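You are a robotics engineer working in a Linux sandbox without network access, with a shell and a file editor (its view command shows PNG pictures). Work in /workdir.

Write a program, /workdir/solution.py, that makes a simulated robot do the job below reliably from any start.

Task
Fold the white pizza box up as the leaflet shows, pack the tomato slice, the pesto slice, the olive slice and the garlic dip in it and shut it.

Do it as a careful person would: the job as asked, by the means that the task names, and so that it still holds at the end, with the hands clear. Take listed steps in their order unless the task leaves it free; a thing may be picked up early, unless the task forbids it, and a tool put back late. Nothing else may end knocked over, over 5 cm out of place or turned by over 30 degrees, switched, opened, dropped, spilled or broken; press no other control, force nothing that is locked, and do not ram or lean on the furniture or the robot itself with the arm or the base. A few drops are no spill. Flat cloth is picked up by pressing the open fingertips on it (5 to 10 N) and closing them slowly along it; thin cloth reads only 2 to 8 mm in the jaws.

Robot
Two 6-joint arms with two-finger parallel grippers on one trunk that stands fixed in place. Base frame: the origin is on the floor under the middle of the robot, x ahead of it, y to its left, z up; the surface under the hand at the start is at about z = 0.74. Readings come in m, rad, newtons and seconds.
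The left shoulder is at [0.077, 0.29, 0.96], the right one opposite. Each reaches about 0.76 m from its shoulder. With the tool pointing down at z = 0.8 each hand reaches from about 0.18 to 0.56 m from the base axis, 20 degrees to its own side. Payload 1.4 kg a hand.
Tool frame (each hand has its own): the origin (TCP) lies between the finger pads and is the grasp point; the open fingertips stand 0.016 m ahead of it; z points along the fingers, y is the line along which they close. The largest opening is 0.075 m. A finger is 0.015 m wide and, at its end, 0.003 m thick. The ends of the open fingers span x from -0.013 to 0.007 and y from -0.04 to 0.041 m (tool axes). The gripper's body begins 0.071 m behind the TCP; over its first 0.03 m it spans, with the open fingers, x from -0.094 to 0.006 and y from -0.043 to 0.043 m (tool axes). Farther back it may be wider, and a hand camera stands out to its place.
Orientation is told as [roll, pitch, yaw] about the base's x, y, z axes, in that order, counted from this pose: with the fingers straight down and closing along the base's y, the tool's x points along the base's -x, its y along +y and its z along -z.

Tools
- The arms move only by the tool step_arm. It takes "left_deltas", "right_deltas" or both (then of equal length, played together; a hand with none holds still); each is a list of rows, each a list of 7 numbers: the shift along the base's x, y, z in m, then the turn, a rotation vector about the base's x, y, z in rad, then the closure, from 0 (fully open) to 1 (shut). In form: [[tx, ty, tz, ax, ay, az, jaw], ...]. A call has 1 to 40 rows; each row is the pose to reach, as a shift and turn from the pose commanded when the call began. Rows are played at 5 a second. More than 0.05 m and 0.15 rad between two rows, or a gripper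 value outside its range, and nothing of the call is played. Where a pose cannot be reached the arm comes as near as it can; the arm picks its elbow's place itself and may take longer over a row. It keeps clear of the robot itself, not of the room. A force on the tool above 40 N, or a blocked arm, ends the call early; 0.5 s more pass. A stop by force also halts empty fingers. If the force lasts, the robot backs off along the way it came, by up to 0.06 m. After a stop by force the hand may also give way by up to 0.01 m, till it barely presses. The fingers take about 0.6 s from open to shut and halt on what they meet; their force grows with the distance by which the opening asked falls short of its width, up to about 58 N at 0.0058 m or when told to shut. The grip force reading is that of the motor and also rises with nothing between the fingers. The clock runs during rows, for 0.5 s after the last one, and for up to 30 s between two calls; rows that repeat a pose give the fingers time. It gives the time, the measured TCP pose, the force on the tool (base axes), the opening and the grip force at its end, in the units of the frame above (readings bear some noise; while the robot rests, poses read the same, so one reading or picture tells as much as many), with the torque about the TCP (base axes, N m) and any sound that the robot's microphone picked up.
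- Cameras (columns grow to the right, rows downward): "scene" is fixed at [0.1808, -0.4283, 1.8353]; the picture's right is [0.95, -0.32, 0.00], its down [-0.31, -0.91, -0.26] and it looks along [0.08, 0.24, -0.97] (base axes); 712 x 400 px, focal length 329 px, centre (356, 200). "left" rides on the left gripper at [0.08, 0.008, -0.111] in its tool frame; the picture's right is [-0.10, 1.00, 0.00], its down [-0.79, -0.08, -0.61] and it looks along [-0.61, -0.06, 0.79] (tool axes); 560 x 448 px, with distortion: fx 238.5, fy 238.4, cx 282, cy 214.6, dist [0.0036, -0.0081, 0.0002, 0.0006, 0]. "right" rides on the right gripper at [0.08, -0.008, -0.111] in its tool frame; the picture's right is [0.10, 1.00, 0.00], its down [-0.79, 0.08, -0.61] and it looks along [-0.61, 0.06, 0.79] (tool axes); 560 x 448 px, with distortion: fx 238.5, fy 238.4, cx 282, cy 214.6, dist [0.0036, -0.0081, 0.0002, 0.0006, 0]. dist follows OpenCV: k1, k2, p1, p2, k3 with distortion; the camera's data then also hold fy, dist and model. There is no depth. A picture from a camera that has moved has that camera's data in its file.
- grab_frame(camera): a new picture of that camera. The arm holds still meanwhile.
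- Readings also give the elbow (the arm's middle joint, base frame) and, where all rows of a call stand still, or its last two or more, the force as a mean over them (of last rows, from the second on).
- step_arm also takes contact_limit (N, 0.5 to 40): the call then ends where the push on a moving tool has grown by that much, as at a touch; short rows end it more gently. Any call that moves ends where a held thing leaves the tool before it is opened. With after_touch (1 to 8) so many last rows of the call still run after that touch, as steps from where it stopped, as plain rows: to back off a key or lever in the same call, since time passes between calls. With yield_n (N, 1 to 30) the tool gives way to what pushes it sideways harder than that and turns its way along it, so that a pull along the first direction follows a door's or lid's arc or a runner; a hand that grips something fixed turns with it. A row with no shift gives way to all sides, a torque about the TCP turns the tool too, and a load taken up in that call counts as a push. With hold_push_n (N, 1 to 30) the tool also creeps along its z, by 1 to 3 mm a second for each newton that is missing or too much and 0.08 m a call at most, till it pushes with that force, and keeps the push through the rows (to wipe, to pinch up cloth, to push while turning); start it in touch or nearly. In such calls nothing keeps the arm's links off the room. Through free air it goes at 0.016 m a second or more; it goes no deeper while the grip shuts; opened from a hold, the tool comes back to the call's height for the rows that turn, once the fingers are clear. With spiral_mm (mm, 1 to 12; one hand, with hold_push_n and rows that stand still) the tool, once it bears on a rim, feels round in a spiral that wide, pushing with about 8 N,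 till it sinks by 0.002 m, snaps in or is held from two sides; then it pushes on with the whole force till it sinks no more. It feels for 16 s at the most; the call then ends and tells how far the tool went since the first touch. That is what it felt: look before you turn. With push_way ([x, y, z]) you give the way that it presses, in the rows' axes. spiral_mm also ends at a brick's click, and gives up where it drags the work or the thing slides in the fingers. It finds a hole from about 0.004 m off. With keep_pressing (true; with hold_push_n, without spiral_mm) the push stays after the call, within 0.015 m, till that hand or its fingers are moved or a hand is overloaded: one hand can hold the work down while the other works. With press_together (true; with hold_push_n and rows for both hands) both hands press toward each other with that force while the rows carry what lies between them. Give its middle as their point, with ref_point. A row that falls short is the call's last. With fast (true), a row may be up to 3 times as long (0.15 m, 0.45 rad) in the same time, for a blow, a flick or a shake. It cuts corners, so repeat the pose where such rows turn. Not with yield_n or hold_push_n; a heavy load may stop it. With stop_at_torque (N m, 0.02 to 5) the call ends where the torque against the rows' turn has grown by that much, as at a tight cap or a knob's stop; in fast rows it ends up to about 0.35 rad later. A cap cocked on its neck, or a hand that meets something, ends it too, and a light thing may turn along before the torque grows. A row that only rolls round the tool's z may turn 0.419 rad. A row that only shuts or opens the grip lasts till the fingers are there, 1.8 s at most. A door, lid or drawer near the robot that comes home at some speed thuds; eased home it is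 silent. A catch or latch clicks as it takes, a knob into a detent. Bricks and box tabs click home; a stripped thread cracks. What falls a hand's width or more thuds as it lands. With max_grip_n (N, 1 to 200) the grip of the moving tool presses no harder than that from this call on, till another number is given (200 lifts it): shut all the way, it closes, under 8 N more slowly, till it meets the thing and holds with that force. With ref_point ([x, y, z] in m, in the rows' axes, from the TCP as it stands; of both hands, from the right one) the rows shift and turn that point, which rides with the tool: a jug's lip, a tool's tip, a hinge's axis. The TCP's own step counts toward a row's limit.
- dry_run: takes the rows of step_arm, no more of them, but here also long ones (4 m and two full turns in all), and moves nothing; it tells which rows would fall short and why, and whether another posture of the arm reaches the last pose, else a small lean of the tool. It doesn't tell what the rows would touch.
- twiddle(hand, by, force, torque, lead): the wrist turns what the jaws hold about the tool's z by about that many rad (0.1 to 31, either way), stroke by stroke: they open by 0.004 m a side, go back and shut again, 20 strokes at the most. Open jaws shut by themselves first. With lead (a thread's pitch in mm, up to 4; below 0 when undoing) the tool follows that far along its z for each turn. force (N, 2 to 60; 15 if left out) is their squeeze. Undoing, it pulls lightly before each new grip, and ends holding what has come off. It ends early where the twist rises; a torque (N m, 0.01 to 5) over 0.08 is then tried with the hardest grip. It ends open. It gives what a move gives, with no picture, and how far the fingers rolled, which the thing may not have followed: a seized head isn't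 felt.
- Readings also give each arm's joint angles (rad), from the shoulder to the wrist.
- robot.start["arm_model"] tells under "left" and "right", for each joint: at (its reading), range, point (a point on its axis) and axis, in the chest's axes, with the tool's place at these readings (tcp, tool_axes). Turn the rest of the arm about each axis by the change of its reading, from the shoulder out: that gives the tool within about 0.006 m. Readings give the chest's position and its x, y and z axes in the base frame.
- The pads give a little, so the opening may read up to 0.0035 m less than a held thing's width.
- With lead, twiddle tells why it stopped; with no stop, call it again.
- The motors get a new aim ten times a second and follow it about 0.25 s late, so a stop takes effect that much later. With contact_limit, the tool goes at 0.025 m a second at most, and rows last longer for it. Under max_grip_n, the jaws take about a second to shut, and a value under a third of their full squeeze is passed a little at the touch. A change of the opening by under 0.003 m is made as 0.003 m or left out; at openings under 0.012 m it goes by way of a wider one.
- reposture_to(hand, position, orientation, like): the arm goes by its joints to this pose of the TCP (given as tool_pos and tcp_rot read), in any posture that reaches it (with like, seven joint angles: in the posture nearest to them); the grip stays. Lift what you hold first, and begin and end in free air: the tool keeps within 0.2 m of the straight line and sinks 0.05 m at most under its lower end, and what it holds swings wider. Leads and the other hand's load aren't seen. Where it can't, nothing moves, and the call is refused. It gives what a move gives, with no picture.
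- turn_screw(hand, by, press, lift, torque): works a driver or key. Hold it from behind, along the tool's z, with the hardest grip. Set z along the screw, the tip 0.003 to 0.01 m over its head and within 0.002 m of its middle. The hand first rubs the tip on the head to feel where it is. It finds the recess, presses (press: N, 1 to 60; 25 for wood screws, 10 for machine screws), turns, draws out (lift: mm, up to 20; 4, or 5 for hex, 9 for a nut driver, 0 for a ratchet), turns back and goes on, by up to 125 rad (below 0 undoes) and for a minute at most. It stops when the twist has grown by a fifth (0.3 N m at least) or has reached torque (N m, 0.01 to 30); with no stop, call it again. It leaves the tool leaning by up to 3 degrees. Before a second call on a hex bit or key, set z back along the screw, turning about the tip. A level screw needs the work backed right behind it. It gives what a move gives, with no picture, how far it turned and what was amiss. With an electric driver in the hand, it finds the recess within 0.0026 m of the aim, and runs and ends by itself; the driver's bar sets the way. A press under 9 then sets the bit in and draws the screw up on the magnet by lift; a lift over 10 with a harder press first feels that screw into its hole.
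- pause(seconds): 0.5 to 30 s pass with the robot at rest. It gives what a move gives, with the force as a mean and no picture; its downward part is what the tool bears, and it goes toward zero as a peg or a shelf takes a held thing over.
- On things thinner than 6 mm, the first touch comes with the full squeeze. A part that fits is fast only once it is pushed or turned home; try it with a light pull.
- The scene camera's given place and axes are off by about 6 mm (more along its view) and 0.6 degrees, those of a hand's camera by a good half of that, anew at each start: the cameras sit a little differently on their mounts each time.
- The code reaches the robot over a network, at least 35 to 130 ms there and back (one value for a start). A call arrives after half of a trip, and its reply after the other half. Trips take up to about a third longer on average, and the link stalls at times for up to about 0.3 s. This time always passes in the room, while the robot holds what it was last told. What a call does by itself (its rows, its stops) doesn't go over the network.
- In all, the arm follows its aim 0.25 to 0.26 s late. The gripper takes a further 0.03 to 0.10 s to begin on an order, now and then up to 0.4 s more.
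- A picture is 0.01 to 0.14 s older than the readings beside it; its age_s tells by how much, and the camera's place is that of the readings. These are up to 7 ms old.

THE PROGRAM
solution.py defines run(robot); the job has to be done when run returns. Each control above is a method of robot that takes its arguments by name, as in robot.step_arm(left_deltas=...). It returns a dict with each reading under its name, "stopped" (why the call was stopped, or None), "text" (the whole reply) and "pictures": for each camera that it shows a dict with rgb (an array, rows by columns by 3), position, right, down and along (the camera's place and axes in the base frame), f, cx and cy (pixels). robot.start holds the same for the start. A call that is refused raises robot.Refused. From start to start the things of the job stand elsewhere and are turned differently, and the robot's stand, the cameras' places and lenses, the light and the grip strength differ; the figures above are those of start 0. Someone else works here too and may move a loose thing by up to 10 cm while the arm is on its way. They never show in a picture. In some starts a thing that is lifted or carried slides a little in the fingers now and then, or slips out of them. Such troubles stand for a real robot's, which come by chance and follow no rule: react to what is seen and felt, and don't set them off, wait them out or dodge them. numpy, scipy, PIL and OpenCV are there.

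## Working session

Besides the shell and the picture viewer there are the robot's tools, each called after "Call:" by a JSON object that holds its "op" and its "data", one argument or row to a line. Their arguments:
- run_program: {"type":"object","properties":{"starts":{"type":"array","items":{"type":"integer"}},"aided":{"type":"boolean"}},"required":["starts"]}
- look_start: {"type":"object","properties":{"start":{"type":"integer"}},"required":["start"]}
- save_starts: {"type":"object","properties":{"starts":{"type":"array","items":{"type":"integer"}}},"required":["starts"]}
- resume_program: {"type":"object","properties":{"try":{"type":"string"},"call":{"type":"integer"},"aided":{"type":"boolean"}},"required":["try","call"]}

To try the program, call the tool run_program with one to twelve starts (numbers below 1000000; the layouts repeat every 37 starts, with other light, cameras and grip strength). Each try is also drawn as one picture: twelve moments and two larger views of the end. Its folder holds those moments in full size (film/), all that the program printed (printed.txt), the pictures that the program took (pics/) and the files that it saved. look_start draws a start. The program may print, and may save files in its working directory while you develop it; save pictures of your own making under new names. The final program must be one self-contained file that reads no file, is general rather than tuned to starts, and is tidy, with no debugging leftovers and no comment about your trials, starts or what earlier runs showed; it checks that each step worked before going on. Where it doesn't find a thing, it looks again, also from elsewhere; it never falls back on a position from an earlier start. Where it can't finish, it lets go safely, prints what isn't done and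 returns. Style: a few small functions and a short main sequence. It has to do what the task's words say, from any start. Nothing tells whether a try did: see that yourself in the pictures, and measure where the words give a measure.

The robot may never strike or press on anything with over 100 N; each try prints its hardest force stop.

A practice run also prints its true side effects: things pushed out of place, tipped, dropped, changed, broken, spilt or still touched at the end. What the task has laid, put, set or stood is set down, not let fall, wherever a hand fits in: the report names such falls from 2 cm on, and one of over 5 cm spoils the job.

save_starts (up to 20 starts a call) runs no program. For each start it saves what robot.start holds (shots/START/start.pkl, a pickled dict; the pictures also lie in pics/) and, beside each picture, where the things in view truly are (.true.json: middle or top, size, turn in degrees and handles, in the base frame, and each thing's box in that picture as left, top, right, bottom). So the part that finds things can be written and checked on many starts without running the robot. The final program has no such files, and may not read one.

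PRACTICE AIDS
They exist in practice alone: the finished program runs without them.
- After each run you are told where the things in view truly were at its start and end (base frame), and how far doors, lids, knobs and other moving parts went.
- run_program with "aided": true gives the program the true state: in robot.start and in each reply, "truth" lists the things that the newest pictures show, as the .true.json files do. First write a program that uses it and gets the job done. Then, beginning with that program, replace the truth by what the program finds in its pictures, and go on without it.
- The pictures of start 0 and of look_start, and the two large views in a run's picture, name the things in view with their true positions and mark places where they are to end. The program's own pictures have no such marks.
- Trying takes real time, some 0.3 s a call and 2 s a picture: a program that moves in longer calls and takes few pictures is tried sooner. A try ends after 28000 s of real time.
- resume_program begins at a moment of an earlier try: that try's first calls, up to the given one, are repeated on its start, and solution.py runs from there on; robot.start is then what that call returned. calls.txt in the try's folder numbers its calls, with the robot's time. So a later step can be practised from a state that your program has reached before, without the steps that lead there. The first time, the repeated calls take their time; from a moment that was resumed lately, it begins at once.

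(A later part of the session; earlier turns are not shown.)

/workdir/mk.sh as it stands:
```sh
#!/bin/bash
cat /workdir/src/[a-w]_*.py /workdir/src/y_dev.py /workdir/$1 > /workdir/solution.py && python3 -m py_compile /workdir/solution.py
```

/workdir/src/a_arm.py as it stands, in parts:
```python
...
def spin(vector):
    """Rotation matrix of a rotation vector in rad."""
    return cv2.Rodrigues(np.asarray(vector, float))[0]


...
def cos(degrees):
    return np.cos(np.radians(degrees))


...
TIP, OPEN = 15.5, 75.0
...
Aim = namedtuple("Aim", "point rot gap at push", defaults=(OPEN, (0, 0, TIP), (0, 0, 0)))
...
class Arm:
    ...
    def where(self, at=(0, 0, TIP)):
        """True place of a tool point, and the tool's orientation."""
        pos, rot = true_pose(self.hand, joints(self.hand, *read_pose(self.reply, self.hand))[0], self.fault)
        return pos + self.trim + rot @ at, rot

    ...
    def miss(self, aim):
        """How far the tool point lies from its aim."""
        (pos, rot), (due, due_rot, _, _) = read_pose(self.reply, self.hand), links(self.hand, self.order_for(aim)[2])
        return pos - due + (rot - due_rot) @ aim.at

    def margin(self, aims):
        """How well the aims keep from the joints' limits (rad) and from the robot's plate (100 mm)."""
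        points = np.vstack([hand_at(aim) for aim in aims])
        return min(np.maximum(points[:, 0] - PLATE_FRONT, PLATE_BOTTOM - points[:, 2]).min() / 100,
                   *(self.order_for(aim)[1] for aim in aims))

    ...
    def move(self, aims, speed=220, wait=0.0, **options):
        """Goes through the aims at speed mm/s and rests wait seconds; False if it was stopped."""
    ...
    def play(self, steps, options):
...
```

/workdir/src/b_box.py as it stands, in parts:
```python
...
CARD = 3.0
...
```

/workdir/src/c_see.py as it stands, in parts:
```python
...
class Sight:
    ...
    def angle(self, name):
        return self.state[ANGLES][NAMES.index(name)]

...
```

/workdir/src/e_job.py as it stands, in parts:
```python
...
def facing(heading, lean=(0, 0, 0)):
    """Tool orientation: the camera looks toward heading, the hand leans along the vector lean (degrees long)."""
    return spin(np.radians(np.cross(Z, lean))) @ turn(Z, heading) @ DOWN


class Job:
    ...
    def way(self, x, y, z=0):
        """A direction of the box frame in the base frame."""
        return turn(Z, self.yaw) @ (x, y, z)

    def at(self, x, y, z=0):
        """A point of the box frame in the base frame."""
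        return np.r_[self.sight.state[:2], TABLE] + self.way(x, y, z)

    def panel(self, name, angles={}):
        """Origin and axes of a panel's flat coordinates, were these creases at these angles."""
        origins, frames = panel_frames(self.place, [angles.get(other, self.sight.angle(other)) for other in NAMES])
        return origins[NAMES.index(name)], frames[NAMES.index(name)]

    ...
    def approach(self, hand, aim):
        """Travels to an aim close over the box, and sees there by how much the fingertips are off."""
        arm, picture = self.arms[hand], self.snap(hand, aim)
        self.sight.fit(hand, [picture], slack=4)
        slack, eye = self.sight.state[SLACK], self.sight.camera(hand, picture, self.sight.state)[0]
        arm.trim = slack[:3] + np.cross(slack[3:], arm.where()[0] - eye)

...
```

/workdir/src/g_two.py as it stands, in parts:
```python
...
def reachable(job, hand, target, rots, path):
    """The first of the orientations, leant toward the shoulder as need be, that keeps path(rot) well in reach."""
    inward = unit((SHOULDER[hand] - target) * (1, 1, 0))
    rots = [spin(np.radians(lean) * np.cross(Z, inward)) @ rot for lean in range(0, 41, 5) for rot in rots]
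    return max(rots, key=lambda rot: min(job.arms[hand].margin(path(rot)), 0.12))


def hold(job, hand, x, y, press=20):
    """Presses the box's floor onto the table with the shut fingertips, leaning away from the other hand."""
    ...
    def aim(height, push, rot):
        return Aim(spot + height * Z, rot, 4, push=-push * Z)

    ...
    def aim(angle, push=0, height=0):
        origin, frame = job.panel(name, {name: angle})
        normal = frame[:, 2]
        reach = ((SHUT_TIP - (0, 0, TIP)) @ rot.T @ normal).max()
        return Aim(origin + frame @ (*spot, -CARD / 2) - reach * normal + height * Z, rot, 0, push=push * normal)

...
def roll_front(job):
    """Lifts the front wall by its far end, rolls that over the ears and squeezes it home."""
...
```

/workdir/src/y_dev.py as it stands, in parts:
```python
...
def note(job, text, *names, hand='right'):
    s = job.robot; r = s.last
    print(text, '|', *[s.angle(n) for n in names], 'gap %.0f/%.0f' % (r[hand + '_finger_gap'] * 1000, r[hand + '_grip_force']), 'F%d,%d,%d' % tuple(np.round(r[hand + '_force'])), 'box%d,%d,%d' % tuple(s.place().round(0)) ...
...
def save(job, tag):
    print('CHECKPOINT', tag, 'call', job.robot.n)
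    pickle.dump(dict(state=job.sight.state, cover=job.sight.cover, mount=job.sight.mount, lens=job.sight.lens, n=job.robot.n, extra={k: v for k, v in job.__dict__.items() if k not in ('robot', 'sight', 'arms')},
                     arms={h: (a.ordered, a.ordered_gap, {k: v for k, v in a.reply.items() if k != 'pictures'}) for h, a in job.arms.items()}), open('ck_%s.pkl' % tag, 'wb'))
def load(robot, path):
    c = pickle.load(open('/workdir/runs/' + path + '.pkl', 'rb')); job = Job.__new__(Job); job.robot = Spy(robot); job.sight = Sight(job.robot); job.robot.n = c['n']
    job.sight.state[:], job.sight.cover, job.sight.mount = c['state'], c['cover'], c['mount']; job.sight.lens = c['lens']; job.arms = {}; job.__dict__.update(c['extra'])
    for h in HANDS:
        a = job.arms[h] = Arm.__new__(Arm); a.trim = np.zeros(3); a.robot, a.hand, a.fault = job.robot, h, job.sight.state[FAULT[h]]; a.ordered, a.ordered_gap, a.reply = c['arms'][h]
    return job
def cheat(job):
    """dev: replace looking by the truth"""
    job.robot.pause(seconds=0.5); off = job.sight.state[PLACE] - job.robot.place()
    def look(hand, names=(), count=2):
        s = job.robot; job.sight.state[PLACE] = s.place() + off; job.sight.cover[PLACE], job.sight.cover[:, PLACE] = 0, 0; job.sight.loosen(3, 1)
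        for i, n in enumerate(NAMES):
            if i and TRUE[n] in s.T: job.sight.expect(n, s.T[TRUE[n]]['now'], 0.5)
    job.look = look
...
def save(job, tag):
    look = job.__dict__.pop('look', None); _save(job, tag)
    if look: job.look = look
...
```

```bash
cd /workdir; cat src/g_two.py src/y_dev.py x1.py x2.py t7.py
```

```text
# ---------------------------------------------------------------- one hand holds the box, the other folds

SHUT_TIP = np.array([(x, s * y, z) for xs, y, z in (((-6, 6), 3, TIP), ((-20, 6), 7, 0)) for x in xs for s in (1, -1)])


def other(hand):
    return HANDS[hand == "left"]


def side_of(hand):
    return 1 if hand == "left" else -1


def reachable(job, hand, target, rots, path):
    """The first of the orientations, leant toward the shoulder as need be, that keeps path(rot) well in reach."""
    inward = unit((SHOULDER[hand] - target) * (1, 1, 0))
    rots = [spin(np.radians(lean) * np.cross(Z, inward)) @ rot for lean in range(0, 41, 5) for rot in rots]
    return max(rots, key=lambda rot: min(job.arms[hand].margin(path(rot)), 0.12))


def hold(job, hand, x, y, press=20):
    """Presses the box's floor onto the table with the shut fingertips, leaning away from the other hand."""
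    spot = job.at(x, y, CARD)

    def aim(height, push, rot):
        return Aim(spot + height * Z, rot, 4, push=-push * Z)

    rot = reachable(job, hand, spot, [facing(job.yaw, job.way(0, 22 * side_of(hand)))], lambda rot: [aim(0, press, rot), aim(80, 0, rot)])
    job.travel(hand, aim(75, 0, rot))
    level = land(job.arms[hand], lambda height, push: aim(height, push, rot), press)
    note(job, f'hold level {level:.1f}', hand=hand)
    return [aim(level, press / 2, rot), aim(level + 3, 0, rot), aim(80, 0, rot)]


def sweep(job, name, spot, rot, angles, force):
    """Aims that lower the shut fingertips behind a panel and push it, at a spot on it, through these angles."""
    def aim(angle, push=0, height=0):
        origin, frame = job.panel(name, {name: angle})
        normal = frame[:, 2]
        reach = ((SHUT_TIP - (0, 0, TIP)) @ rot.T @ normal).max()
        return Aim(origin + frame @ (*spot, -CARD / 2) - reach * normal + height * Z, rot, 0, push=push * normal)

    return [aim(angles[0] - 14, height=38), aim(angles[0] - 14)] + [aim(angle, force) for angle in angles]


def fold_ear(job, hand, name, bend):
    """Sweeps an ear round its crease and holds it bent."""
    arm, spot = job.arms[hand], np.sign(PANELS[name].hinge) * (125, 137)

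    def path(rot):
        return sweep(job, name, spot, rot, np.linspace(job.sight.angle(name), bend, 16), 1.5)

    rots = [facing(job.yaw - side_of(hand) * 90, job.way(x, 30 * side_of(hand))) for x in (0, 10)]
    first = path(reachable(job, hand, path(DOWN)[0].point, rots, path))[0]
    job.approach(hand, first._replace(point=first.point + 8 * Z, gap=OPEN))
    bending = path(first.rot)
    arm.move(bending[:1] * 3 + bending[1:], speed=100, wait=9)
    note(job, f'{name} miss {arm.miss(bending[-1])} trim {arm.trim}', name, PANELS[name].parent, hand=hand)
    arm.move(sweep(job, name, spot, first.rot, np.linspace(85, bend, 6), 0)[::-1], speed=100)
    job.sight.expect(name, 0.6 * bend, 8)


def fold_front_ears(job):
    for side, s in (("far", 1), ("near", -1)):
        grasp = take_wall(job, side + " side", [-65 * s], [30 * s])
        job.sight.expect(side + " side", 90, 2)
        fold_ear(job, "left", side + " front ear", 147)
        job.rest("left")
        let_wall_go(job, side + " side", grasp)
        job.sight.expect(side + " side", 88, 3)
        job.sight.loosen(5, 2)
        job.look("right", [side + " front ear"])


def fold_back_ears(job):
    names = [side + " back ear" for side in ("far", "near")]
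    leave = hold(job, "left", 0, 35)
    for name in names:
        fold_ear(job, "right", name, 147)
    job.arms["left"].move(leave)
    job.rest("left")
    job.sight.loosen(4, 2)
    job.look("right", names)


def roll_front(job):
    """Lifts the front wall by its far end, rolls that over the ears and squeezes it home."""
    arm, kink = job.arms["left"], job.sight.angle("wall top") + job.sight.angle("inner wall")

    def aim(tilt, wall, roll, radius, lean, push, spare):
        """The inner fingertip on the inner wall; the outer one stands off the front wall by spare."""
        origin, frame = job.panel("inner wall", {"front wall": wall, "wall top": roll / 2, "inner wall": roll / 2})
        point, forward = origin + frame @ (-55, 156.5 + radius, -CARD / 2 - 1.5), job.way(0, 1)
        gap = np.clip(((job.at(0, 98 + 53 * cos(wall) + spare) - point) @ forward - 1.5) / cos(lean), 0, OPEN)
        rot = spin(np.radians(tilt) * -forward) @ facing(job.yaw, lean * forward)
        force = push * frame[:, 2]
        if spare <= 0:
            force = force * Z - 3 * forward
        return Aim(point, rot, gap, (0, -gap / 2 - 1.5, TIP), force)

    def path(tilt):
        keys = np.array([(8, kink + 5, 42, 43, 2, -30), (45, kink + 20, 38, 40, 4, -20), (90, kink + 35, 37, 30, 5, 10),
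                         (90, 90, 37, 25, 7, 3), (90, 110, 37, 20, 8, 0), (90, 150, 38, 5, 8, 0), (90, 180, 40, 0, 0, -2)])
        return [aim(tilt, *key) for a, b in zip(keys, keys[1:]) for key in np.linspace(a, b, 6, endpoint=False)] + [aim(tilt, *keys[-1])]

    tilt = max(range(10, 31, 5), key=lambda tilt: min(arm.margin(path(tilt)), 0.12))
    leave = hold(job, "right", 0, -30)
    first = path(tilt)[0]
    edge = 149.5 + 57.5 * cos(kink)
    job.approach("left", Aim(job.at(-55, edge + 20, 75), first.rot))
    low = [Aim(job.at(-55, edge + out, height), first.rot, 0) for out, height in ((20, 60), (20, 60), (20, 60), (14, 6), (-3, 5))]
    arm.move(low, speed=100)
    N = 'front wall', 'wall top', 'inner wall', 'far side', 'far front ear', 'near front ear'
    note(job, f'tilt {tilt} under', *N, hand='left')
    P = path(tilt)
    for i in range(0, 36, 18):
        arm.move(P[i + 1:i + 19], speed=70, max_grip_n=25)
        note(job, f'{i} gap {P[i + 18].gap:.0f} miss {arm.miss(P[i + 18]).round(0)}', *N, hand='left')
    right = job.arms["right"]
    ridge = job.at(60, 91, 58)

    def pressing(rot, height=0, push=0):
        return Aim(ridge + height * Z, rot, 0, push=-push * Z)

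    rot = reachable(job, "right", ridge, [facing(job.yaw + 60, job.way(0, -20))], lambda rot: [pressing(rot, 30), pressing(rot, 0, 30)])
    right.move(leave + [pressing(rot, 25)])
    for push in (0, 10, 20, 30):
        right.move([pressing(rot, -3 * (push > 0), push)] * 2, speed=60)
        note(job, f'push {push} miss {right.miss(pressing(rot, 0, push))}', *N)
    right.move([pressing(rot, -3, 15), pressing(rot, 0), pressing(rot, 25)], speed=60)
    note(job, 'left', *N, hand='left')
    job.rest("right")
    point, rot = arm.where()
    arm.move([Aim(point, rot, 28)] * 3 + [Aim(point + job.way(0, 0, 55), rot, 28)], speed=100)
    note(job, 'off', *N, hand='left')


import pickle, os
np.set_printoptions(precision=1, suppress=True, linewidth=170)
TRUE = {n: n.replace('far', 'left').replace('near', 'right').replace('wing', 'lid wing').replace('flap', 'lid flap') for n in NAMES}
class Spy:
    def __init__(s, robot): s.r, s.start, s.Refused, s.T, s.n, s.last = robot, robot.start, robot.Refused, {}, 0, robot.start; s.upd(robot.start)
    def upd(s, r):
        s.T.update({t['name'].replace('white pizza box ', ''): t for t in r.get('truth') or []})
        s.fresh = {t['name'].replace('white pizza box ', '') for t in r.get('truth') or []}
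        if 'left_tool_pos' in r: s.last = r
    def __getattr__(s, k):
        def call(**kw):
            r = getattr(s.r, k)(**kw); s.n += 1; s.upd(r)
            extra = [l[:170] for l in r['text'].split('\n') if k != 'grab_frame' and not l.startswith(('left_', 'right_', 'chest', 'time', 'stopped', 'stops so far')) and 'allow a turn' not in l and l.strip()]
            if r.get('stopped') or extra: print('   !', s.n, (r.get('stopped') or '').split(';')[0].split('(the read')[0][:100], *extra)
            return r
        return call
    def place(s):
        b = s.T.get('white pizza box')
        return np.array([b['centre'][0] * 1000, b['centre'][1] * 1000, b['yaw'] % 360 - 180]) if b else np.zeros(3)
    def angle(s, n): return s.T[TRUE[n]]['now'] if TRUE[n] in s.fresh and n != 'floor' else np.nan
    def angles(s): return {n: round(s.angle(n)) for n in NAMES if abs(s.angle(n)) > 2}
def note(job, text, *names, hand='right'):
    s = job.robot; r = s.last
    print(text, '|', *[s.angle(n) for n in names], 'gap %.0f/%.0f' % (r[hand + '_finger_gap'] * 1000, r[hand + '_grip_force']), 'F%d,%d,%d' % tuple(np.round(r[hand + '_force'])), 'box%d,%d,%d' % tuple(s.place().round(0)), s.T.get('white pizza box', {}).get('tilt') or '')
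_fit = Sight.fit
FITS = []
def fit(self, name, picture, **kw):
    before = (self.state.copy(), self.cover.copy()); n, m = _fit(self, name, picture, **kw); s = self.robot
    true = np.array([s.angle(k) for k in NAMES]); err = self.state[ANGLES] - true
    FITS.append((name, picture, before, self.mount, s.place(), true)); pickle.dump(FITS[-1], open('fit_%03d.pkl' % s.n, 'wb'))
    if not QUIET[0] or np.nanmax(np.r_[0, abs(err)]) > 6: print('   see', s.n, name, len(n), m.sum(), 'err', self.state[PLACE] - s.place(), {k: (round(t), round(e)) for k, t, e in zip(NAMES, true.tolist(), err.tolist()) if abs(e) > 3})
    return n, m
Sight.fit = fit
QUIET = [True]
def save(job, tag):
    print('CHECKPOINT', tag, 'call', job.robot.n)
    pickle.dump(dict(state=job.sight.state, cover=job.sight.cover, mount=job.sight.mount, lens=job.sight.lens, n=job.robot.n, extra={k: v for k, v in job.__dict__.items() if k not in ('robot', 'sight', 'arms')},
                     arms={h: (a.ordered, a.ordered_gap, {k: v for k, v in a.reply.items() if k != 'pictures'}) for h, a in job.arms.items()}), open('ck_%s.pkl' % tag, 'wb'))
def load(robot, path):
    c = pickle.load(open('/workdir/runs/' + path + '.pkl', 'rb')); job = Job.__new__(Job); job.robot = Spy(robot); job.sight = Sight(job.robot); job.robot.n = c['n']
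    job.sight.state[:], job.sight.cover, job.sight.mount = c['state'], c['cover'], c['mount']; job.sight.lens = c['lens']; job.arms = {}; job.__dict__.update(c['extra'])
    for h in HANDS:
        a = job.arms[h] = Arm.__new__(Arm); a.trim = np.zeros(3); a.robot, a.hand, a.fault = job.robot, h, job.sight.state[FAULT[h]]; a.ordered, a.ordered_gap, a.reply = c['arms'][h]
    return job
def cheat(job):
    """dev: replace looking by the truth"""
    job.robot.pause(seconds=0.5); off = job.sight.state[PLACE] - job.robot.place()
    def look(hand, names=(), count=2):
        s = job.robot; job.sight.state[PLACE] = s.place() + off; job.sight.cover[PLACE], job.sight.cover[:, PLACE] = 0, 0; job.sight.loosen(3, 1)
        for i, n in enumerate(NAMES):
            if i and TRUE[n] in s.T: job.sight.expect(n, s.T[TRUE[n]]['now'], 0.5)
    job.look = look
_save = save
def save(job, tag):
    look = job.__dict__.pop('look', None); _save(job, tag)
    if look: job.look = look
def seen_tips(job, hand='right'):
    """dev: fingertips in the box frame, by the model and by the camera"""
    import copy
    arm = job.arms[hand]; p = job.grab(hand); S = Sight(None); S.mount = job.sight.mount; S.state[:] = job.sight.state; S.cover = np.eye(66) * 1e-10
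    for i in range(15): S.cover[3 + i, 3 + i] = job.sight.cover[3 + i, 3 + i]
    shot = dict(p, clear=S.clear_view(hand, p), smooth=cv2.GaussianBlur(p["rgb"].astype(np.float32), (0, 0), 0.7))
    S.state[SLACK] = 0; S.cover[SLACK, SLACK] = np.diag([8] * 3 + [0.03] * 3) ** 2
    st, cov, n, m = S.settle(hand, shot, S.state, (30, 20, 12, 8, 5, 3, 2))
    eye, axes = S.camera(hand, p, st); off, fac = S.mount[hand]; e = st[MOUNT[hand]]
    rot = axes @ fac.T @ spin(-e[3:]); pos = eye - rot @ (off + e[:3]); g = arm.gap
    loc = lambda t: turn(Z, -job.yaw) @ (t - job.at(0, 0))
    ats = [np.array((0, s * (g / 2 + 1.5), TIP)) for s in (1, -1)]
    return ' model %s %s seen-model %s %s n %d/%d' % (*[loc(arm.where(a)[0]) for a in ats], *[loc(pos + rot @ a) - loc(arm.where(a)[0]) for a in ats], m.sum(), len(n))
def run(robot):
    job=Job(Spy(robot)); calibrate(job); drag(job,np.array([375,-150,-5.])); save(job,'drag')
    crease(job,'far side',53.5,146); crease(job,'near side',53.5,146); save(job,'sides')
    for k in range(3):
        a,b=job.sight.angle('wall top'),job.sight.angle('inner wall')
        e=7*np.array([cos(a),sin(a)])+50.5*np.array([cos(a+b),sin(a+b)]); fold=np.degrees(np.arctan2(e[1],e[0]))
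        aim,due=nudge(job,'wall top',np.hypot(*e),fold)
        job.sight.expect('wall top',due*.7,10); job.sight.expect('inner wall',due*.3,10); job.sight.loosen(10,3); job.look('right',['inner wall'])
        print(job.robot.angles(), job.sight.state[ANGLES][:4]); save(job,'inner%d'%k)
def run(robot):
    job=load(robot,'050_start8/ck_ears'); cheat(job)
    roll_front(job); print(job.robot.angles()); save(job,'front')
import glob,pickle
exec(''.join(open(f).read() for f in sorted(glob.glob('src/[a-w]_*.py'))))
def fake(place,**ang):
    job=Job.__new__(Job); job.sight=Sight(None); job.arms={}
    for h in HANDS:
        a=job.arms[h]=Arm.__new__(Arm); a.hand,a.fault,a.trim=h,job.sight.state[FAULT[h]],np.zeros(3)
    job.sight.state[PLACE]=place
    for k,v in ang.items(): job.sight.state[3+NAMES.index(k.replace('_',' '))]=v
    return job
if __name__=='__main__':
  for name,lean in (('near side',57),('far side',57),('near wing',40),('far wing',40),('flap',40),('wall top',44)):
    print(name)
    for yaw in (-15,0,15):
      row=''
      for y in (-100,-160,-220):
        for x in (345,365,385,405):
            job=fake((x,y,yaw)); best=-9
            for along in ((-25,0,20) if 'wing' in name else (-50,0,50)):
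                for sense in (1,-1):
                    for tilt in range(-30,31,15):
                        aim=pinch_aims(job,name,(along,sense,tilt)); a=[aim(0,0,30,0),aim(0,lean,3,0)]
                        m=job.arms['right'].margin(a)
                        if m>best and job.room([aim(0,0,30,40),aim(0,lean,3,20)],NAMES)>5: best=m
            row+='%5.2f '%max(best,-1)
        row+='| '
      print('%4d'%yaw,row)
```

```bash
cd /workdir; ls runs | tail -5; ls runs/051_start8 runs/051_start8/film; ls v | tail -20; nproc; free -g
```

```text
047_start8
048_start8
049_start8
050_start8
051_start8
runs/051_start8:
calls.txt
ck_front.pkl
film
film.png
fit_290.pkl
pics
printed.txt
solution.py

runs/051_start8/film:
00_638s.png
01_638s.png
02_680s.png
03_680s.png
04_680s.png
05_723s.png
06_723s.png
07_762s.png
08_762s.png
09_762s.png
10_785s.png
11_785s.png
a.png
b.png
c.png
lay.png
m.png
s0.png
sc0.png
sc12.png
sc18.png
sc6.png
tex.png
2
               total        used        free      shared  buff/cache   available
Mem:               3           0           3           0           0           3
Swap:              0           0           0
```

View /workdir/start0/pics/000_scene.png

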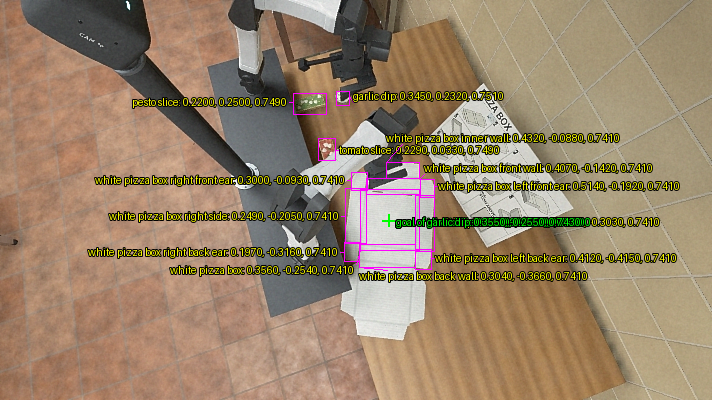

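View /workdir/runs/050_start8/film.png

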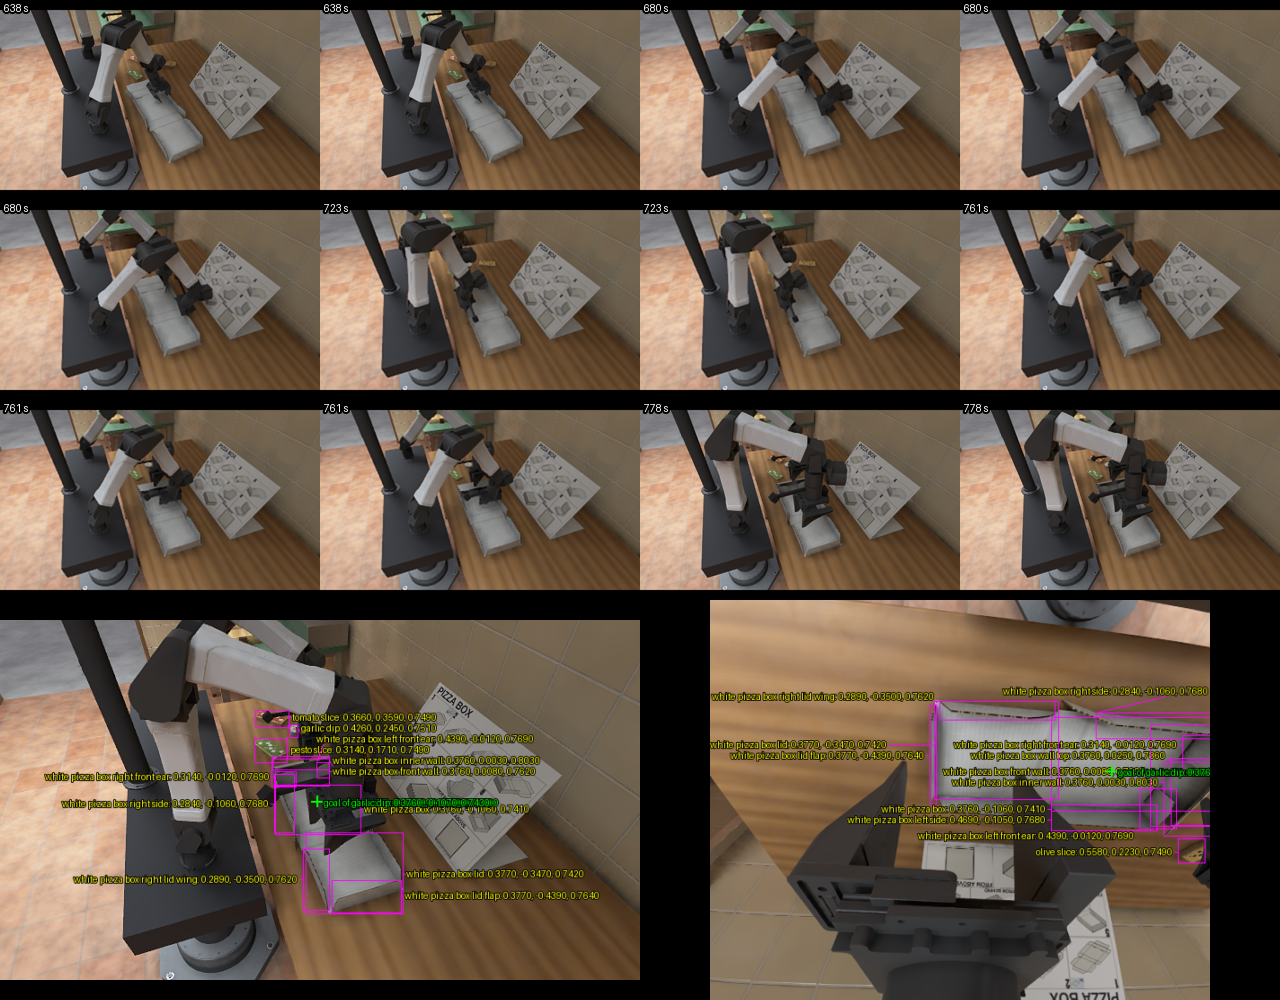

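```bash
cd /workdir; cat runs/050_start8/printed.txt | cut -c1-200 | tail -30; echo; cat runs/051_start8/printed.txt | cut -c1-200; python3 -c "
import json
for t in json.load(open('shots/8/pics/000_scene.true.json')): print(t)
" | cut -c1-330
```

```text
0 -1 0 0.29 37.0 (resync [-2.9  0.5 -0.6]) take | 89.4 gap 2/50 F1,1,3 box343,-132,7 
CHECKPOINT shift call 264
-65 1 30 0.46 16.76 take | 90.4 gap 2/55 F0,0,1 box376,-103,0 
   see 269 left 174 90 err [8.7 1.7 0.3] {'far back ear': (-3, -10)}
far front ear miss [ 5.7 -0.8  1.8] trim [1.8 1.1 0.9] | 152.0 90.5 gap 0/44 F-2,2,1 box373,-104,0 
65 1 -30 0.55 33.16 take | 89.8 gap 2/54 F2,0,1 box373,-103,1 
near front ear miss [-5.4  0.5 -0.4] trim [1.5 0.4 0.2] | 149.9 89.3 gap 0/44 F0,1,1 box378,-106,0 
{'far side': 88, 'far front ear': 90, 'far back ear': -9, 'near side': 89, 'near wing': 88, 'near front ear': 89, 'near back ear': -13}
CHECKPOINT ears call 284
hold level -0.2 | gap 2/0 F1,1,22 box376,-105,0 
tilt 0 under | 0.3 3.8 16.2 88.5 90.2 89.1 gap 0/44 F-1,0,1 box376,-105,0 
0 gap 0 miss [-0. -4.  2.] | 45.4 13.4 30.3 88.5 90.2 89.1 gap 0/43 F2,2,-2 box376,-105,0 
6 gap 48 miss [ 1. -4.  3.] | 90.5 16.2 35.4 88.5 90.2 90.1 gap 48/0 F1,1,4 box376,-105,0 
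12 gap 50 miss [ 1.  1. -4.] | 85.9 19.5 80.2 88.5 90.2 89.3 gap 49/1 F-3,1,3 box376,-105,0 
18 gap 44 miss [ 1.  2. -5.] | 83.6 15.4 105.6 88.5 89.1 89.1 gap 43/2 F1,0,3 box376,-105,0 
24 gap 28 miss [-0. -0.  1.] | 90.5 16.2 130.1 88.5 90.1 90.1 gap 27/2 F-1,4,6 box376,-105,0 
30 gap 8 miss [-1. -1.  7.] | 90.6 46.4 126.7 89.1 90.0 90.0 gap 11/32 F-2,5,9 box376,-105,0 
shut | 90.6 56.6 122.7 89.3 90.0 90.0 gap 8/57 F2,2,8 box376,-105,0 
off | 51.2 27.0 71.3 88.5 88.8 88.9 gap 28/0 F1,-2,0 box376,-106,0 
{'front wall': 51, 'wall top': 27, 'inner wall': 71, 'flap': 87, 'far side': 88, 'far front ear': 89, 'near side': 89, 'near wing': 88, 'near front ear': 89}
CHECKPOINT front call 300

hold level 0.1 | gap 2/0 F1,0,22 box376,-105,0 
tilt 10 under | -0.0 -0.1 8.3 88.4 90.2 89.0 gap 0/43 F-1,9,10 box376,-110,1 
0 gap 50 miss [ -5.  12. -11.] | 0.2 3.9 16.7 88.4 90.2 89.0 gap 51/0 F-1,2,1 box376,-110,1 
18 gap 8 miss [  4. -13.   3.] | 0.2 3.9 16.7 88.4 90.2 99.8 gap 8/1 F-1,2,1 box376,-110,1 
push 0 miss [ 1.2 -0.6  1. ] | 0.2 3.9 16.7 88.4 90.2 99.5 gap 0/4 F-1,0,0 box376,-111,1 
push 10 miss [-2.4 -6.5 -7.1] | 0.2 3.9 16.7 91.9 91.3 99.6 gap 0/3 F1,1,6 box375,-111,1 
push 20 miss [-2.2 -5.7 -7.4] | 0.2 3.9 16.7 92.0 91.3 99.6 gap 0/3 F0,0,18 box376,-111,1 
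push 30 miss [-2.7 -6.7 -8.3] | 0.2 3.9 16.7 92.0 91.3 99.6 gap 0/3 F0,0,25 box376,-111,1 
left | 0.2 3.9 16.7 88.5 88.8 99.6 gap 7/0 F0,1,1 box375,-111,1 
off | 0.2 3.9 16.7 88.5 88.8 89.2 gap 28/0 F2,0,0 box375,-111,1 
{'wall top': 4, 'inner wall': 17, 'flap': 87, 'far side': 88, 'far front ear': 89, 'near side': 88, 'near wing': 88, 'near front ear': 89, 'near back ear': -13}
CHECKPOINT front call 301
time_s
things
```

```bash
cd /workdir; python3 - <<'E'
p='src/g_two.py'; s=open(p).read()
s=s.replace("def aim(tilt, wall, roll, radius, lean, push, spare):","def aim(tilt, x, wall, roll, radius, lean, push, spare):")
s=s.replace("frame @ (-55, 156.5 + radius","frame @ (x, 156.5 + radius")
s=s.replace("""keys = np.array([(8, kink + 5, 42, 43, 2, -30), (45, kink + 20, 38, 40, 4, -20), (90, kink + 35, 37, 30, 5, 10),
                         (90, 90, 37, 25, 7, 3), (90, 110, 37, 20, 8, 0), (90, 150, 38, 5, 8, 0), (90, 180, 40, 0, 0, -2)])""",
"""keys = np.array([(0, 8, kink + 5, 42, 43, 2, -30), (-25, 45, kink + 20, 38, 40, 4, -20), (-55, 90, kink + 35, 37, 30, 5, 10),
                         (-55, 90, 90, 37, 25, 7, 3), (-55, 90, 110, 37, 20, 8, 0), (-55, 90, 150, 38, 5, 8, 0), (-55, 90, 180, 40, 0, 0, -2)])""")
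s=s.replace("job.at(-55, edge + 20, 75)","job.at(0, edge + 25, 75)")
s=s.replace("low = [Aim(job.at(-55, edge + out, height), first.rot, 0) for out, height in ((20, 60), (20, 60), (20, 60), (14, 6), (-3, 5))]",
"low = [Aim(job.at(0, edge + out, height), first.rot, 0) for out, height in ((25, 60), (25, 60), (25, 60), (22, 5), (10, 4), (-3, 5))]")
s=s.replace("""    right = job.arms["right"]
    ridge""","""    arm.move(P[-1:], wait=1.4, max_grip_n=58)
    note(job, 'shut', *N, hand='left'); save(job, 'squeezed')
    arm.move(P[-1:], wait=0.6, max_grip_n=20)
    right = job.arms["right"]
    ridge""")
open(p,'w').write(s)
E
./mk.sh x2.py
```

```text
(no output)
```

Call:
{"op": "resume_program", "data": {
  "try": "050_start8",
  "call": 284,
  "aided": true
}}

```text
start 8: the program ran to its end; ended at 790 s after 19 calls; force stops 0; side effects: slice box front is still touched; slice box inner is still touched; picture: runs/052_start8/film.png
truly, at the start (base frame, m): white pizza box middle [0.399, -0.154, 0.741], turned -171.0 degrees; tomato slice middle [0.366, 0.359, 0.749], turned 42.0 degrees; white pizza box inside top [0.399, -0.156, 0.743], turned -171.0 degrees; pesto slice middle [0.314, 0.171, 0.749], turned 22.0 degrees; olive slice middle [0.558, 0.223, 0.749], turned 63.0 degrees; garlic dip middle [0.426, 0.245, 0.751], turned -50.0 degrees; white pizza box right front ear middle [0.263, -0.052, 0.741], turned to -0.0 degrees (shut 90.0, open 0.0); white pizza box front wall middle [0.38, -0.032, 0.741], turned to -0.0 degrees (shut 90.0, open 0.0); white pizza box wall top middle [0.375, -0.003, 0.741], turned to -0.0 degrees (shut 90.0, open 0.0); white pizza box right side middle [0.282, -0.173, 0.741], turned to 0.0 degrees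 (shut 90.0, open 0.0); white pizza box inner wall middle [0.371, 0.026, 0.741], turned to -0.0 degrees (shut 90.0, open 0.0); white pizza box left front ear middle [0.497, -0.015, 0.741], turned to -0.0 degrees (shut 90.0, open 0.0); white pizza box left side middle [0.516, -0.136, 0.741], turned to 0.0 degrees (shut 90.0, open 0.0); white pizza box right back ear middle [0.302, -0.294, 0.741], turned to 0.0 degrees (shut 90.0, open 0.0); white pizza box back wall middle [0.418, -0.276, 0.741], turned to -0.0 degrees (shut 90.0, open 0.0); white pizza box left back ear middle [0.535, -0.257, 0.741], turned to 0.0 degrees (shut 90.0, open 0.0)
truly, at the end (base frame, m): white pizza box middle [0.372, -0.095, 0.781], turned 180.0 degrees; tomato slice middle [0.366, 0.359, 0.749], turned 42.0 degrees; white pizza box inside top [0.372, -0.097, 0.783], turned 180.0 degrees; pesto slice middle [0.314, 0.171, 0.749], turned 22.0 degrees; olive slice middle [0.558, 0.223, 0.749], turned 63.0 degrees; garlic dip middle [0.426, 0.245, 0.751], turned -50.0 degrees; white pizza box right front ear middle [0.31, -0.007, 0.822], turned to 89.4 degrees (shut 90.0, open 0.0); white pizza box inner wall middle [0.373, -0.02, 0.829], turned to 106.1 degrees (shut 90.0, open 0.0); white pizza box front wall middle [0.373, -0.002, 0.822], turned to 87.7 degrees (shut 90.0, open 0.0); white pizza box wall top middle [0.373, -0.008, 0.851], turned to 45.5 degrees (shut 90.0, open 0.0); white pizza box right side middle [0.281, -0.099, 0.808], turned to 89.2 degrees (shut 90.0, open 0.0); white pizza box left front ear middle [0.435, -0.007, 0.822], turned to 89.4 degrees (shut 90.0, open 0.0); white pizza box left side middle [0.464, -0.099, 0.807], turned to 89.1 degrees (shut 90.0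, open 0.0); white pizza box right lid wing middle [0.285, -0.34, 0.772], turned to 87.6 degrees (shut 90.0, open 0.0); white pizza box right back ear middle [0.274, -0.219, 0.79], turned to -13.0 degrees (shut 90.0, open 0.0); white pizza box lid flap middle [0.372, -0.429, 0.764], turned to 86.8 degrees (shut 90.0, open 0.0)
truly, parts that move: white pizza box right front ear turns from 90 (shut) to 0 (open) degrees: -0 at the start, -0 to 90 on the way, 89.4 at the end; white pizza box front wall turns from 90 (shut) to 0 (open) degrees: -0 at the start, -0 to 90.5 on the way, 87.7 at the end; white pizza box wall top turns from 90 (shut) to 0 (open) degrees: -0 at the start, -0 to 60.6 on the way, 45.5 at the end; white pizza box right side turns from 90 (shut) to 0 (open) degrees: 0 at the start, 0 to 89.3 on the way, 89.2 at the end; white pizza box inner wall turns from 90 (shut) to 0 (open) degrees: -0 at the start, -0 to 129.2 on the way, 106.1 at the end; white pizza box left front ear turns from 90 (shut) to 0 (open) degrees: -0 at the start, -0 to 90.2 on the way, 89.4 at the end; white pizza box left side turns from 90 (shut) to 0 (open) degrees: 0 at the start, 0 to 89.2 on the way, 89.1 at the end; white pizza box right back ear turns from 90 (shut) to 0 (open) degrees: 0 at the start, -13 to 0 on the way, -13 at the end
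hold level 0.2 | gap 2/0 F2,-1,22 box376,-105,0 
tilt 10 under | 0.3 3.8 16.2 88.5 90.2 89.1 gap 0/44 F-1,0,1 box376,-105,0 
0 gap 50 miss [ 5.  0. -1.] | 89.3 21.0 72.8 88.5 90.2 89.6 gap 51/1 F2,0,4 box376,-105,0 
18 gap 8 miss [-1. -2.  6.] | 90.5 36.5 129.2 89.0 89.9 89.9 gap 16/19 F0,4,10 box376,-105,0 
shut | 90.5 57.8 121.5 89.2 90.0 90.0 gap 9/23 F0,3,6 box376,-105,0 
CHECKPOINT squeezed call 294
push 0 miss [0.4 0.3 2. ] | 90.5 59.1 120.3 89.2 90.0 90.0 gap 0/3 F0,1,0 box377,-106,0 
push 10 miss [ 1.5 -1.2 -0.6] | 90.5 59.4 120.0 89.2 90.0 90.0 gap 0/3 F1,0,14 box377,-106,0 
push 20 miss [ 1.6 -1.6 -1.5] | 90.5 60.0 119.5 89.2 90.0 90.0 gap 0/4 F-1,0,24 box377,-106,0 
push 30 miss [ 0.  -1.7 -5. ] | 90.5 60.5 119.0 89.2 90.0 90.0 gap 0/3 F0,0,28 box377,-106,0 
left | 90.5 60.6 119.0 89.2 90.0 90.0 gap 9/23 F0,3,10 box377,-106,0 
off | 87.7 45.5 106.1 89.1 89.4 89.4 gap 28/2 F1,-1,-1 box372,-95,0 9
{'front wall': 88, 'wall top': 46, 'inner wall': 106, 'flap': 87, 'far side': 89, 'far front ear': 89, 'near side': 89, 'near wing': 88, 'near front ear': 89, 'near back ear': -13}
CHECKPOINT front call 303
```

```bash
cd /workdir; python3 - <<'E'
p='src/g_two.py'; s=open(p).read()
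i=s.index('def roll_front')
s=s[:i]+'''def roll_front(job):
    """Lifts the front wall by its far end, rolls that over the ears and squeezes it home."""
    arm, top, inner = job.arms["left"], job.sight.angle("wall top"), job.sight.angle("inner wall")

    def aim(tilt, wall, top, inner, radius, lean, push, spare):
        """The inner fingertip on the inner wall; the outer one stands off the front wall by spare."""
        origin, frame = job.panel("inner wall", {"front wall": wall, "wall top": top, "inner wall": inner})
        point, forward = origin + frame @ (0, 156.5 + radius, -CARD / 2 - 1.5), job.way(0, 1)
        gap = np.clip(((job.at(0, 98 + 53 * cos(wall) + spare) - point) @ forward - 1.5) / cos(lean), 0, OPEN)
        rot = spin(np.radians(tilt) * -forward) @ facing(job.yaw, lean * forward)
        force = push * frame[:, 2]
        if spare <= 0 and top > 80:
            force = force * Z - 3 * forward
        return Aim(point, rot, gap, (0, -gap / 2 - 1.5, TIP), force)

    def path(tilt):
        keys = np.array([(8, top, inner + 5, 42, 43, 2, -30), (45, top + 5, inner + 10, 28, 40, 3, -30), (90, top + 8, inner + 10, 14, 35, 5, -10),
                         (90, 22, inner + 18, 14, 30, 12, -5), (90, 55, inner + 18, 14, 30, 12, 8), (90, 90, inner + 20, 15, 20, 11, 8),
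                         (90, 90, 60, 30, 10, 7, 1), (90, 90, 90, 40, 0, 0, -3)])
        return [aim(tilt, *key) for a, b in zip(keys, keys[1:]) for key in np.linspace(a, b, 6, endpoint=False)] + [aim(tilt, *keys[-1])]

    tilt = max(range(0, 31, 5), key=lambda tilt: min(arm.margin(path(tilt)), 0.12))
    leave = hold(job, "right", 0, -40, 28)
    first = path(tilt)[0]
    edge = 149.5 + 57.5 * cos(top + inner)
    job.approach("left", Aim(job.at(0, edge + 25, 75), first.rot))
    low = [Aim(job.at(0, edge + out, height), first.rot, 0) for out, height in ((25, 60), (25, 60), (25, 60), (22, 5), (10, 4), (-3, 5))]
    arm.move(low, speed=100)
    N = 'front wall', 'wall top', 'inner wall', 'far side', 'far front ear', 'near front ear'
    note(job, f'tilt {tilt} under', *N, hand='left')
    P = path(tilt)
    for i in range(0, 42, 6):
        arm.move(P[i + 1:i + 7], speed=70, max_grip_n=25)
        note(job, f'{i} gap {P[i + 6].gap:.0f} miss {arm.miss(P[i + 6]).round(0)}', *N, hand='left')
    arm.move([P[-1]._replace(gap=0)], wait=1.4, max_grip_n=58)
    note(job, 'shut', *N, hand='left'); save(job, 'squeezed')
    point, rot = arm.where()
    arm.move([Aim(point, rot, 20)] * 3, speed=100)
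    note(job, 'open', *N, hand='left')
    arm.move([Aim(point + job.way(0, -20, 5), rot, 70), Aim(point + job.way(0, -20, 70), rot, 70)], speed=100)
    note(job, 'off', *N, hand='left')
    job.arms["right"].move(leave)
'''
open(p,'w').write(s)
E
./mk.sh x2.py
```

```text
(no output)
```

Call:
{"op": "resume_program", "data": {
  "try": "050_start8",
  "call": 284,
  "aided": true
}}

```text
start 8: the program ran to its end; ended at 779 s after 18 calls; force stops 0; side effects: none; picture: runs/053_start8/film.png
truly, at the start (base frame, m): white pizza box middle [0.399, -0.154, 0.741], turned -171.0 degrees; tomato slice middle [0.366, 0.359, 0.749], turned 42.0 degrees; white pizza box inside top [0.399, -0.156, 0.743], turned -171.0 degrees; pesto slice middle [0.314, 0.171, 0.749], turned 22.0 degrees; olive slice middle [0.558, 0.223, 0.749], turned 63.0 degrees; garlic dip middle [0.426, 0.245, 0.751], turned -50.0 degrees; white pizza box right front ear middle [0.263, -0.052, 0.741], turned to -0.0 degrees (shut 90.0, open 0.0); white pizza box front wall middle [0.38, -0.032, 0.741], turned to -0.0 degrees (shut 90.0, open 0.0); white pizza box wall top middle [0.375, -0.003, 0.741], turned to -0.0 degrees (shut 90.0, open 0.0); white pizza box right side middle [0.282, -0.173, 0.741], turned to 0.0 degrees (shut 90.0, open 0.0); white pizza box inner wall middle [0.371, 0.026, 0.741], turned to -0.0 degrees (shut 90.0, open 0.0); white pizza box left front ear middle [0.497, -0.015, 0.741], turned to -0.0 degrees (shut 90.0, open 0.0); white pizza box left side middle [0.516, -0.136, 0.741], turned to 0.0 degrees (shut 90.0, open 0.0); white pizza box right back ear middle [0.302, -0.294, 0.741], turned to 0.0 degrees (shut 90.0, open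 0.0); white pizza box back wall middle [0.418, -0.276, 0.741], turned to -0.0 degrees (shut 90.0, open 0.0); white pizza box left back ear middle [0.535, -0.257, 0.741], turned to 0.0 degrees (shut 90.0, open 0.0)
truly, at the end (base frame, m): white pizza box middle [0.376, -0.105, 0.741], turned -180.0 degrees; tomato slice middle [0.366, 0.359, 0.749], turned 42.0 degrees; white pizza box inside top [0.376, -0.107, 0.743], turned -180.0 degrees; pesto slice middle [0.314, 0.171, 0.749], turned 22.0 degrees; olive slice middle [0.558, 0.223, 0.749], turned 63.0 degrees; garlic dip middle [0.426, 0.245, 0.751], turned -50.0 degrees; white pizza box inner wall middle [0.376, 0.003, 0.803], turned to 71.4 degrees (shut 90.0, open 0.0); white pizza box wall top middle [0.376, 0.025, 0.787], turned to 26.7 degrees (shut 90.0, open 0.0); white pizza box front wall middle [0.376, 0.008, 0.762], turned to 51.6 degrees (shut 90.0, open 0.0); white pizza box left front ear middle [0.439, -0.011, 0.769], turned to 88.9 degrees (shut 90.0, open 0.0); white pizza box right front ear middle [0.313, -0.012, 0.769], turned to 89.0 degrees (shut 90.0, open 0.0); white pizza box right side middle [0.284, -0.105, 0.768], turned to 88.6 degrees (shut 90.0, open 0.0); white pizza box back wall middle [0.377, -0.228, 0.742], turned to 0.1 degrees (shut 90.0, open 0.0); white pizza box left side middle [0.469, -0.105, 0.768], turned to 88.5 degrees (shut 90.0, open 0.0); white pizza box right back ear middle [0.278, -0.227, 0.768], turned to -13.0 degrees (shut 90.0, open 0.0); white pizza box left back ear middle [0.473, -0.227, 0.768], turned to -8.7 degrees (shut 90.0, open 0.0)
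truly, parts that move: white pizza box right front ear turns from 90 (shut) to 0 (open) degrees: -0 at the start, -0 to 90.1 on the way, 89 at the end; white pizza box front wall turns from 90 (shut) to 0 (open) degrees: -0 at the start, -0 to 90.6 on the way, 51.6 at the end; white pizza box wall top turns from 90 (shut) to 0 (open) degrees: -0 at the start, -0 to 56.6 on the way, 26.7 at the end; white pizza box right side turns from 90 (shut) to 0 (open) degrees: 0 at the start, 0 to 90.2 on the way, 88.6 at the end; white pizza box inner wall turns from 90 (shut) to 0 (open) degrees: -0 at the start, -0 to 127.9 on the way, 71.4 at the end; white pizza box left front ear turns from 90 (shut) to 0 (open) degrees: -0 at the start, -0 to 90.3 on the way, 88.9 at the end; white pizza box left side turns from 90 (shut) to 0 (open) degrees: 0 at the start, 0 to 90.2 on the way, 88.5 at the end; white pizza box right back ear turns from 90 (shut) to 0 (open) degrees: 0 at the start, -13 to 0 on the way, -13 at the end
hold level -0.1 | gap 2/0 F0,-1,30 box376,-105,0 
tilt 0 under | 0.3 3.8 16.2 88.5 90.2 89.1 gap 0/43 F0,0,1 box376,-105,0 
0 gap 0 miss [-0. -3.  2.] | 41.2 14.8 32.4 88.5 90.2 89.1 gap 0/44 F3,2,-1 box376,-105,0 
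6 gap 0 miss [ 0. -7.  3.] | 90.4 11.5 26.9 88.5 90.2 90.0 gap 0/44 F-3,2,2 box376,-105,0 
12 gap 9 miss [ 1. -8.  2.] | 90.5 18.5 36.7 88.5 90.3 90.1 gap 8/1 F-1,3,7 box376,-105,0 
18 gap 32 miss [ 3.  2. -5.] | 79.0 39.7 72.2 88.4 90.3 89.1 gap 32/2 F1,-1,6 box376,-105,0 
24 gap 31 miss [1. 5. 3.] | 77.3 37.6 86.5 89.5 88.8 88.8 gap 32/3 F2,0,15 box376,-105,0 
30 gap 26 miss [ 0.  8. -1.] | 89.8 35.6 124.9 90.0 89.6 89.6 gap 26/2 F-1,-2,2 box376,-105,0 
36 gap 7 miss [-3. -1.  8.] | 90.6 42.4 127.9 90.0 90.0 90.0 gap 13/21 F3,2,9 box376,-105,0 
shut | 90.6 56.6 122.7 90.2 90.0 90.0 gap 8/56 F0,3,7 box376,-105,0 
CHECKPOINT squeezed call 299
open | 89.2 45.0 116.3 89.6 89.6 89.6 gap 20/2 F2,-1,0 box376,-105,0 
off | 51.6 26.7 71.4 88.5 88.9 89.0 gap 70/0 F-1,-1,0 box376,-105,0 
{'front wall': 52, 'wall top': 27, 'inner wall': 71, 'far side': 88, 'far front ear': 89, 'far back ear': -9, 'near side': 89, 'near front ear': 89, 'near back ear': -13}
CHECKPOINT front call 302
```

```bash
cd /workdir; cat > x2.py <<'E'
def run(robot):
    job=load(robot,'052_start8/ck_squeezed'); cheat(job)
    N = 'front wall', 'wall top', 'inner wall', 'far front ear'
    arm, right = job.arms['left'], job.arms['right']
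    ridge = job.at(60, 91, 58)
    def pressing(rot, height=0, push=0):
        return Aim(ridge + height * Z, rot, 0, push=-push * Z)
    rot = reachable(job, "right", ridge, [facing(job.yaw + 60, job.way(0, -20))], lambda rot: [pressing(rot, 30), pressing(rot, 0, 30)])
    p, r = right.where()
    right.move([Aim(p + 80 * Z, r, 0), pressing(rot, 25)])
    for push in (0, 10, 20, 30):
        right.move([pressing(rot, -3 * (push > 0), push)] * 2, speed=60)
    note(job, f'push {push} miss {right.miss(pressing(rot, 0, push))}', *N)
    for gap in (13, 10, 14, 11):
        arm.play([(arm.ordered, gap)] * 4, dict(max_grip_n=20))
        note(job, f'gap {gap}', *N, hand='left')
    for push in (35, 39):
        right.move([pressing(rot, -3 * (push > 0), push)] * 4, speed=60)
        note(job, f'push {push} miss {right.miss(pressing(rot, 0, push))}', *N)
    for gap in (15, 8):
        arm.play([(arm.ordered, gap)] * 4, dict(max_grip_n=20))
        note(job, f'gap {gap}', *N, hand='left')
    right.move([pressing(rot, -3, 15), pressing(rot, 0), pressing(rot, 25)], speed=60)
    note(job, 'up', *N)
    arm.play([(arm.ordered, 30)] * 4, {})
    note(job, 'open', *N)
E
./mk.sh x2.py
```

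```text
(no output)
```

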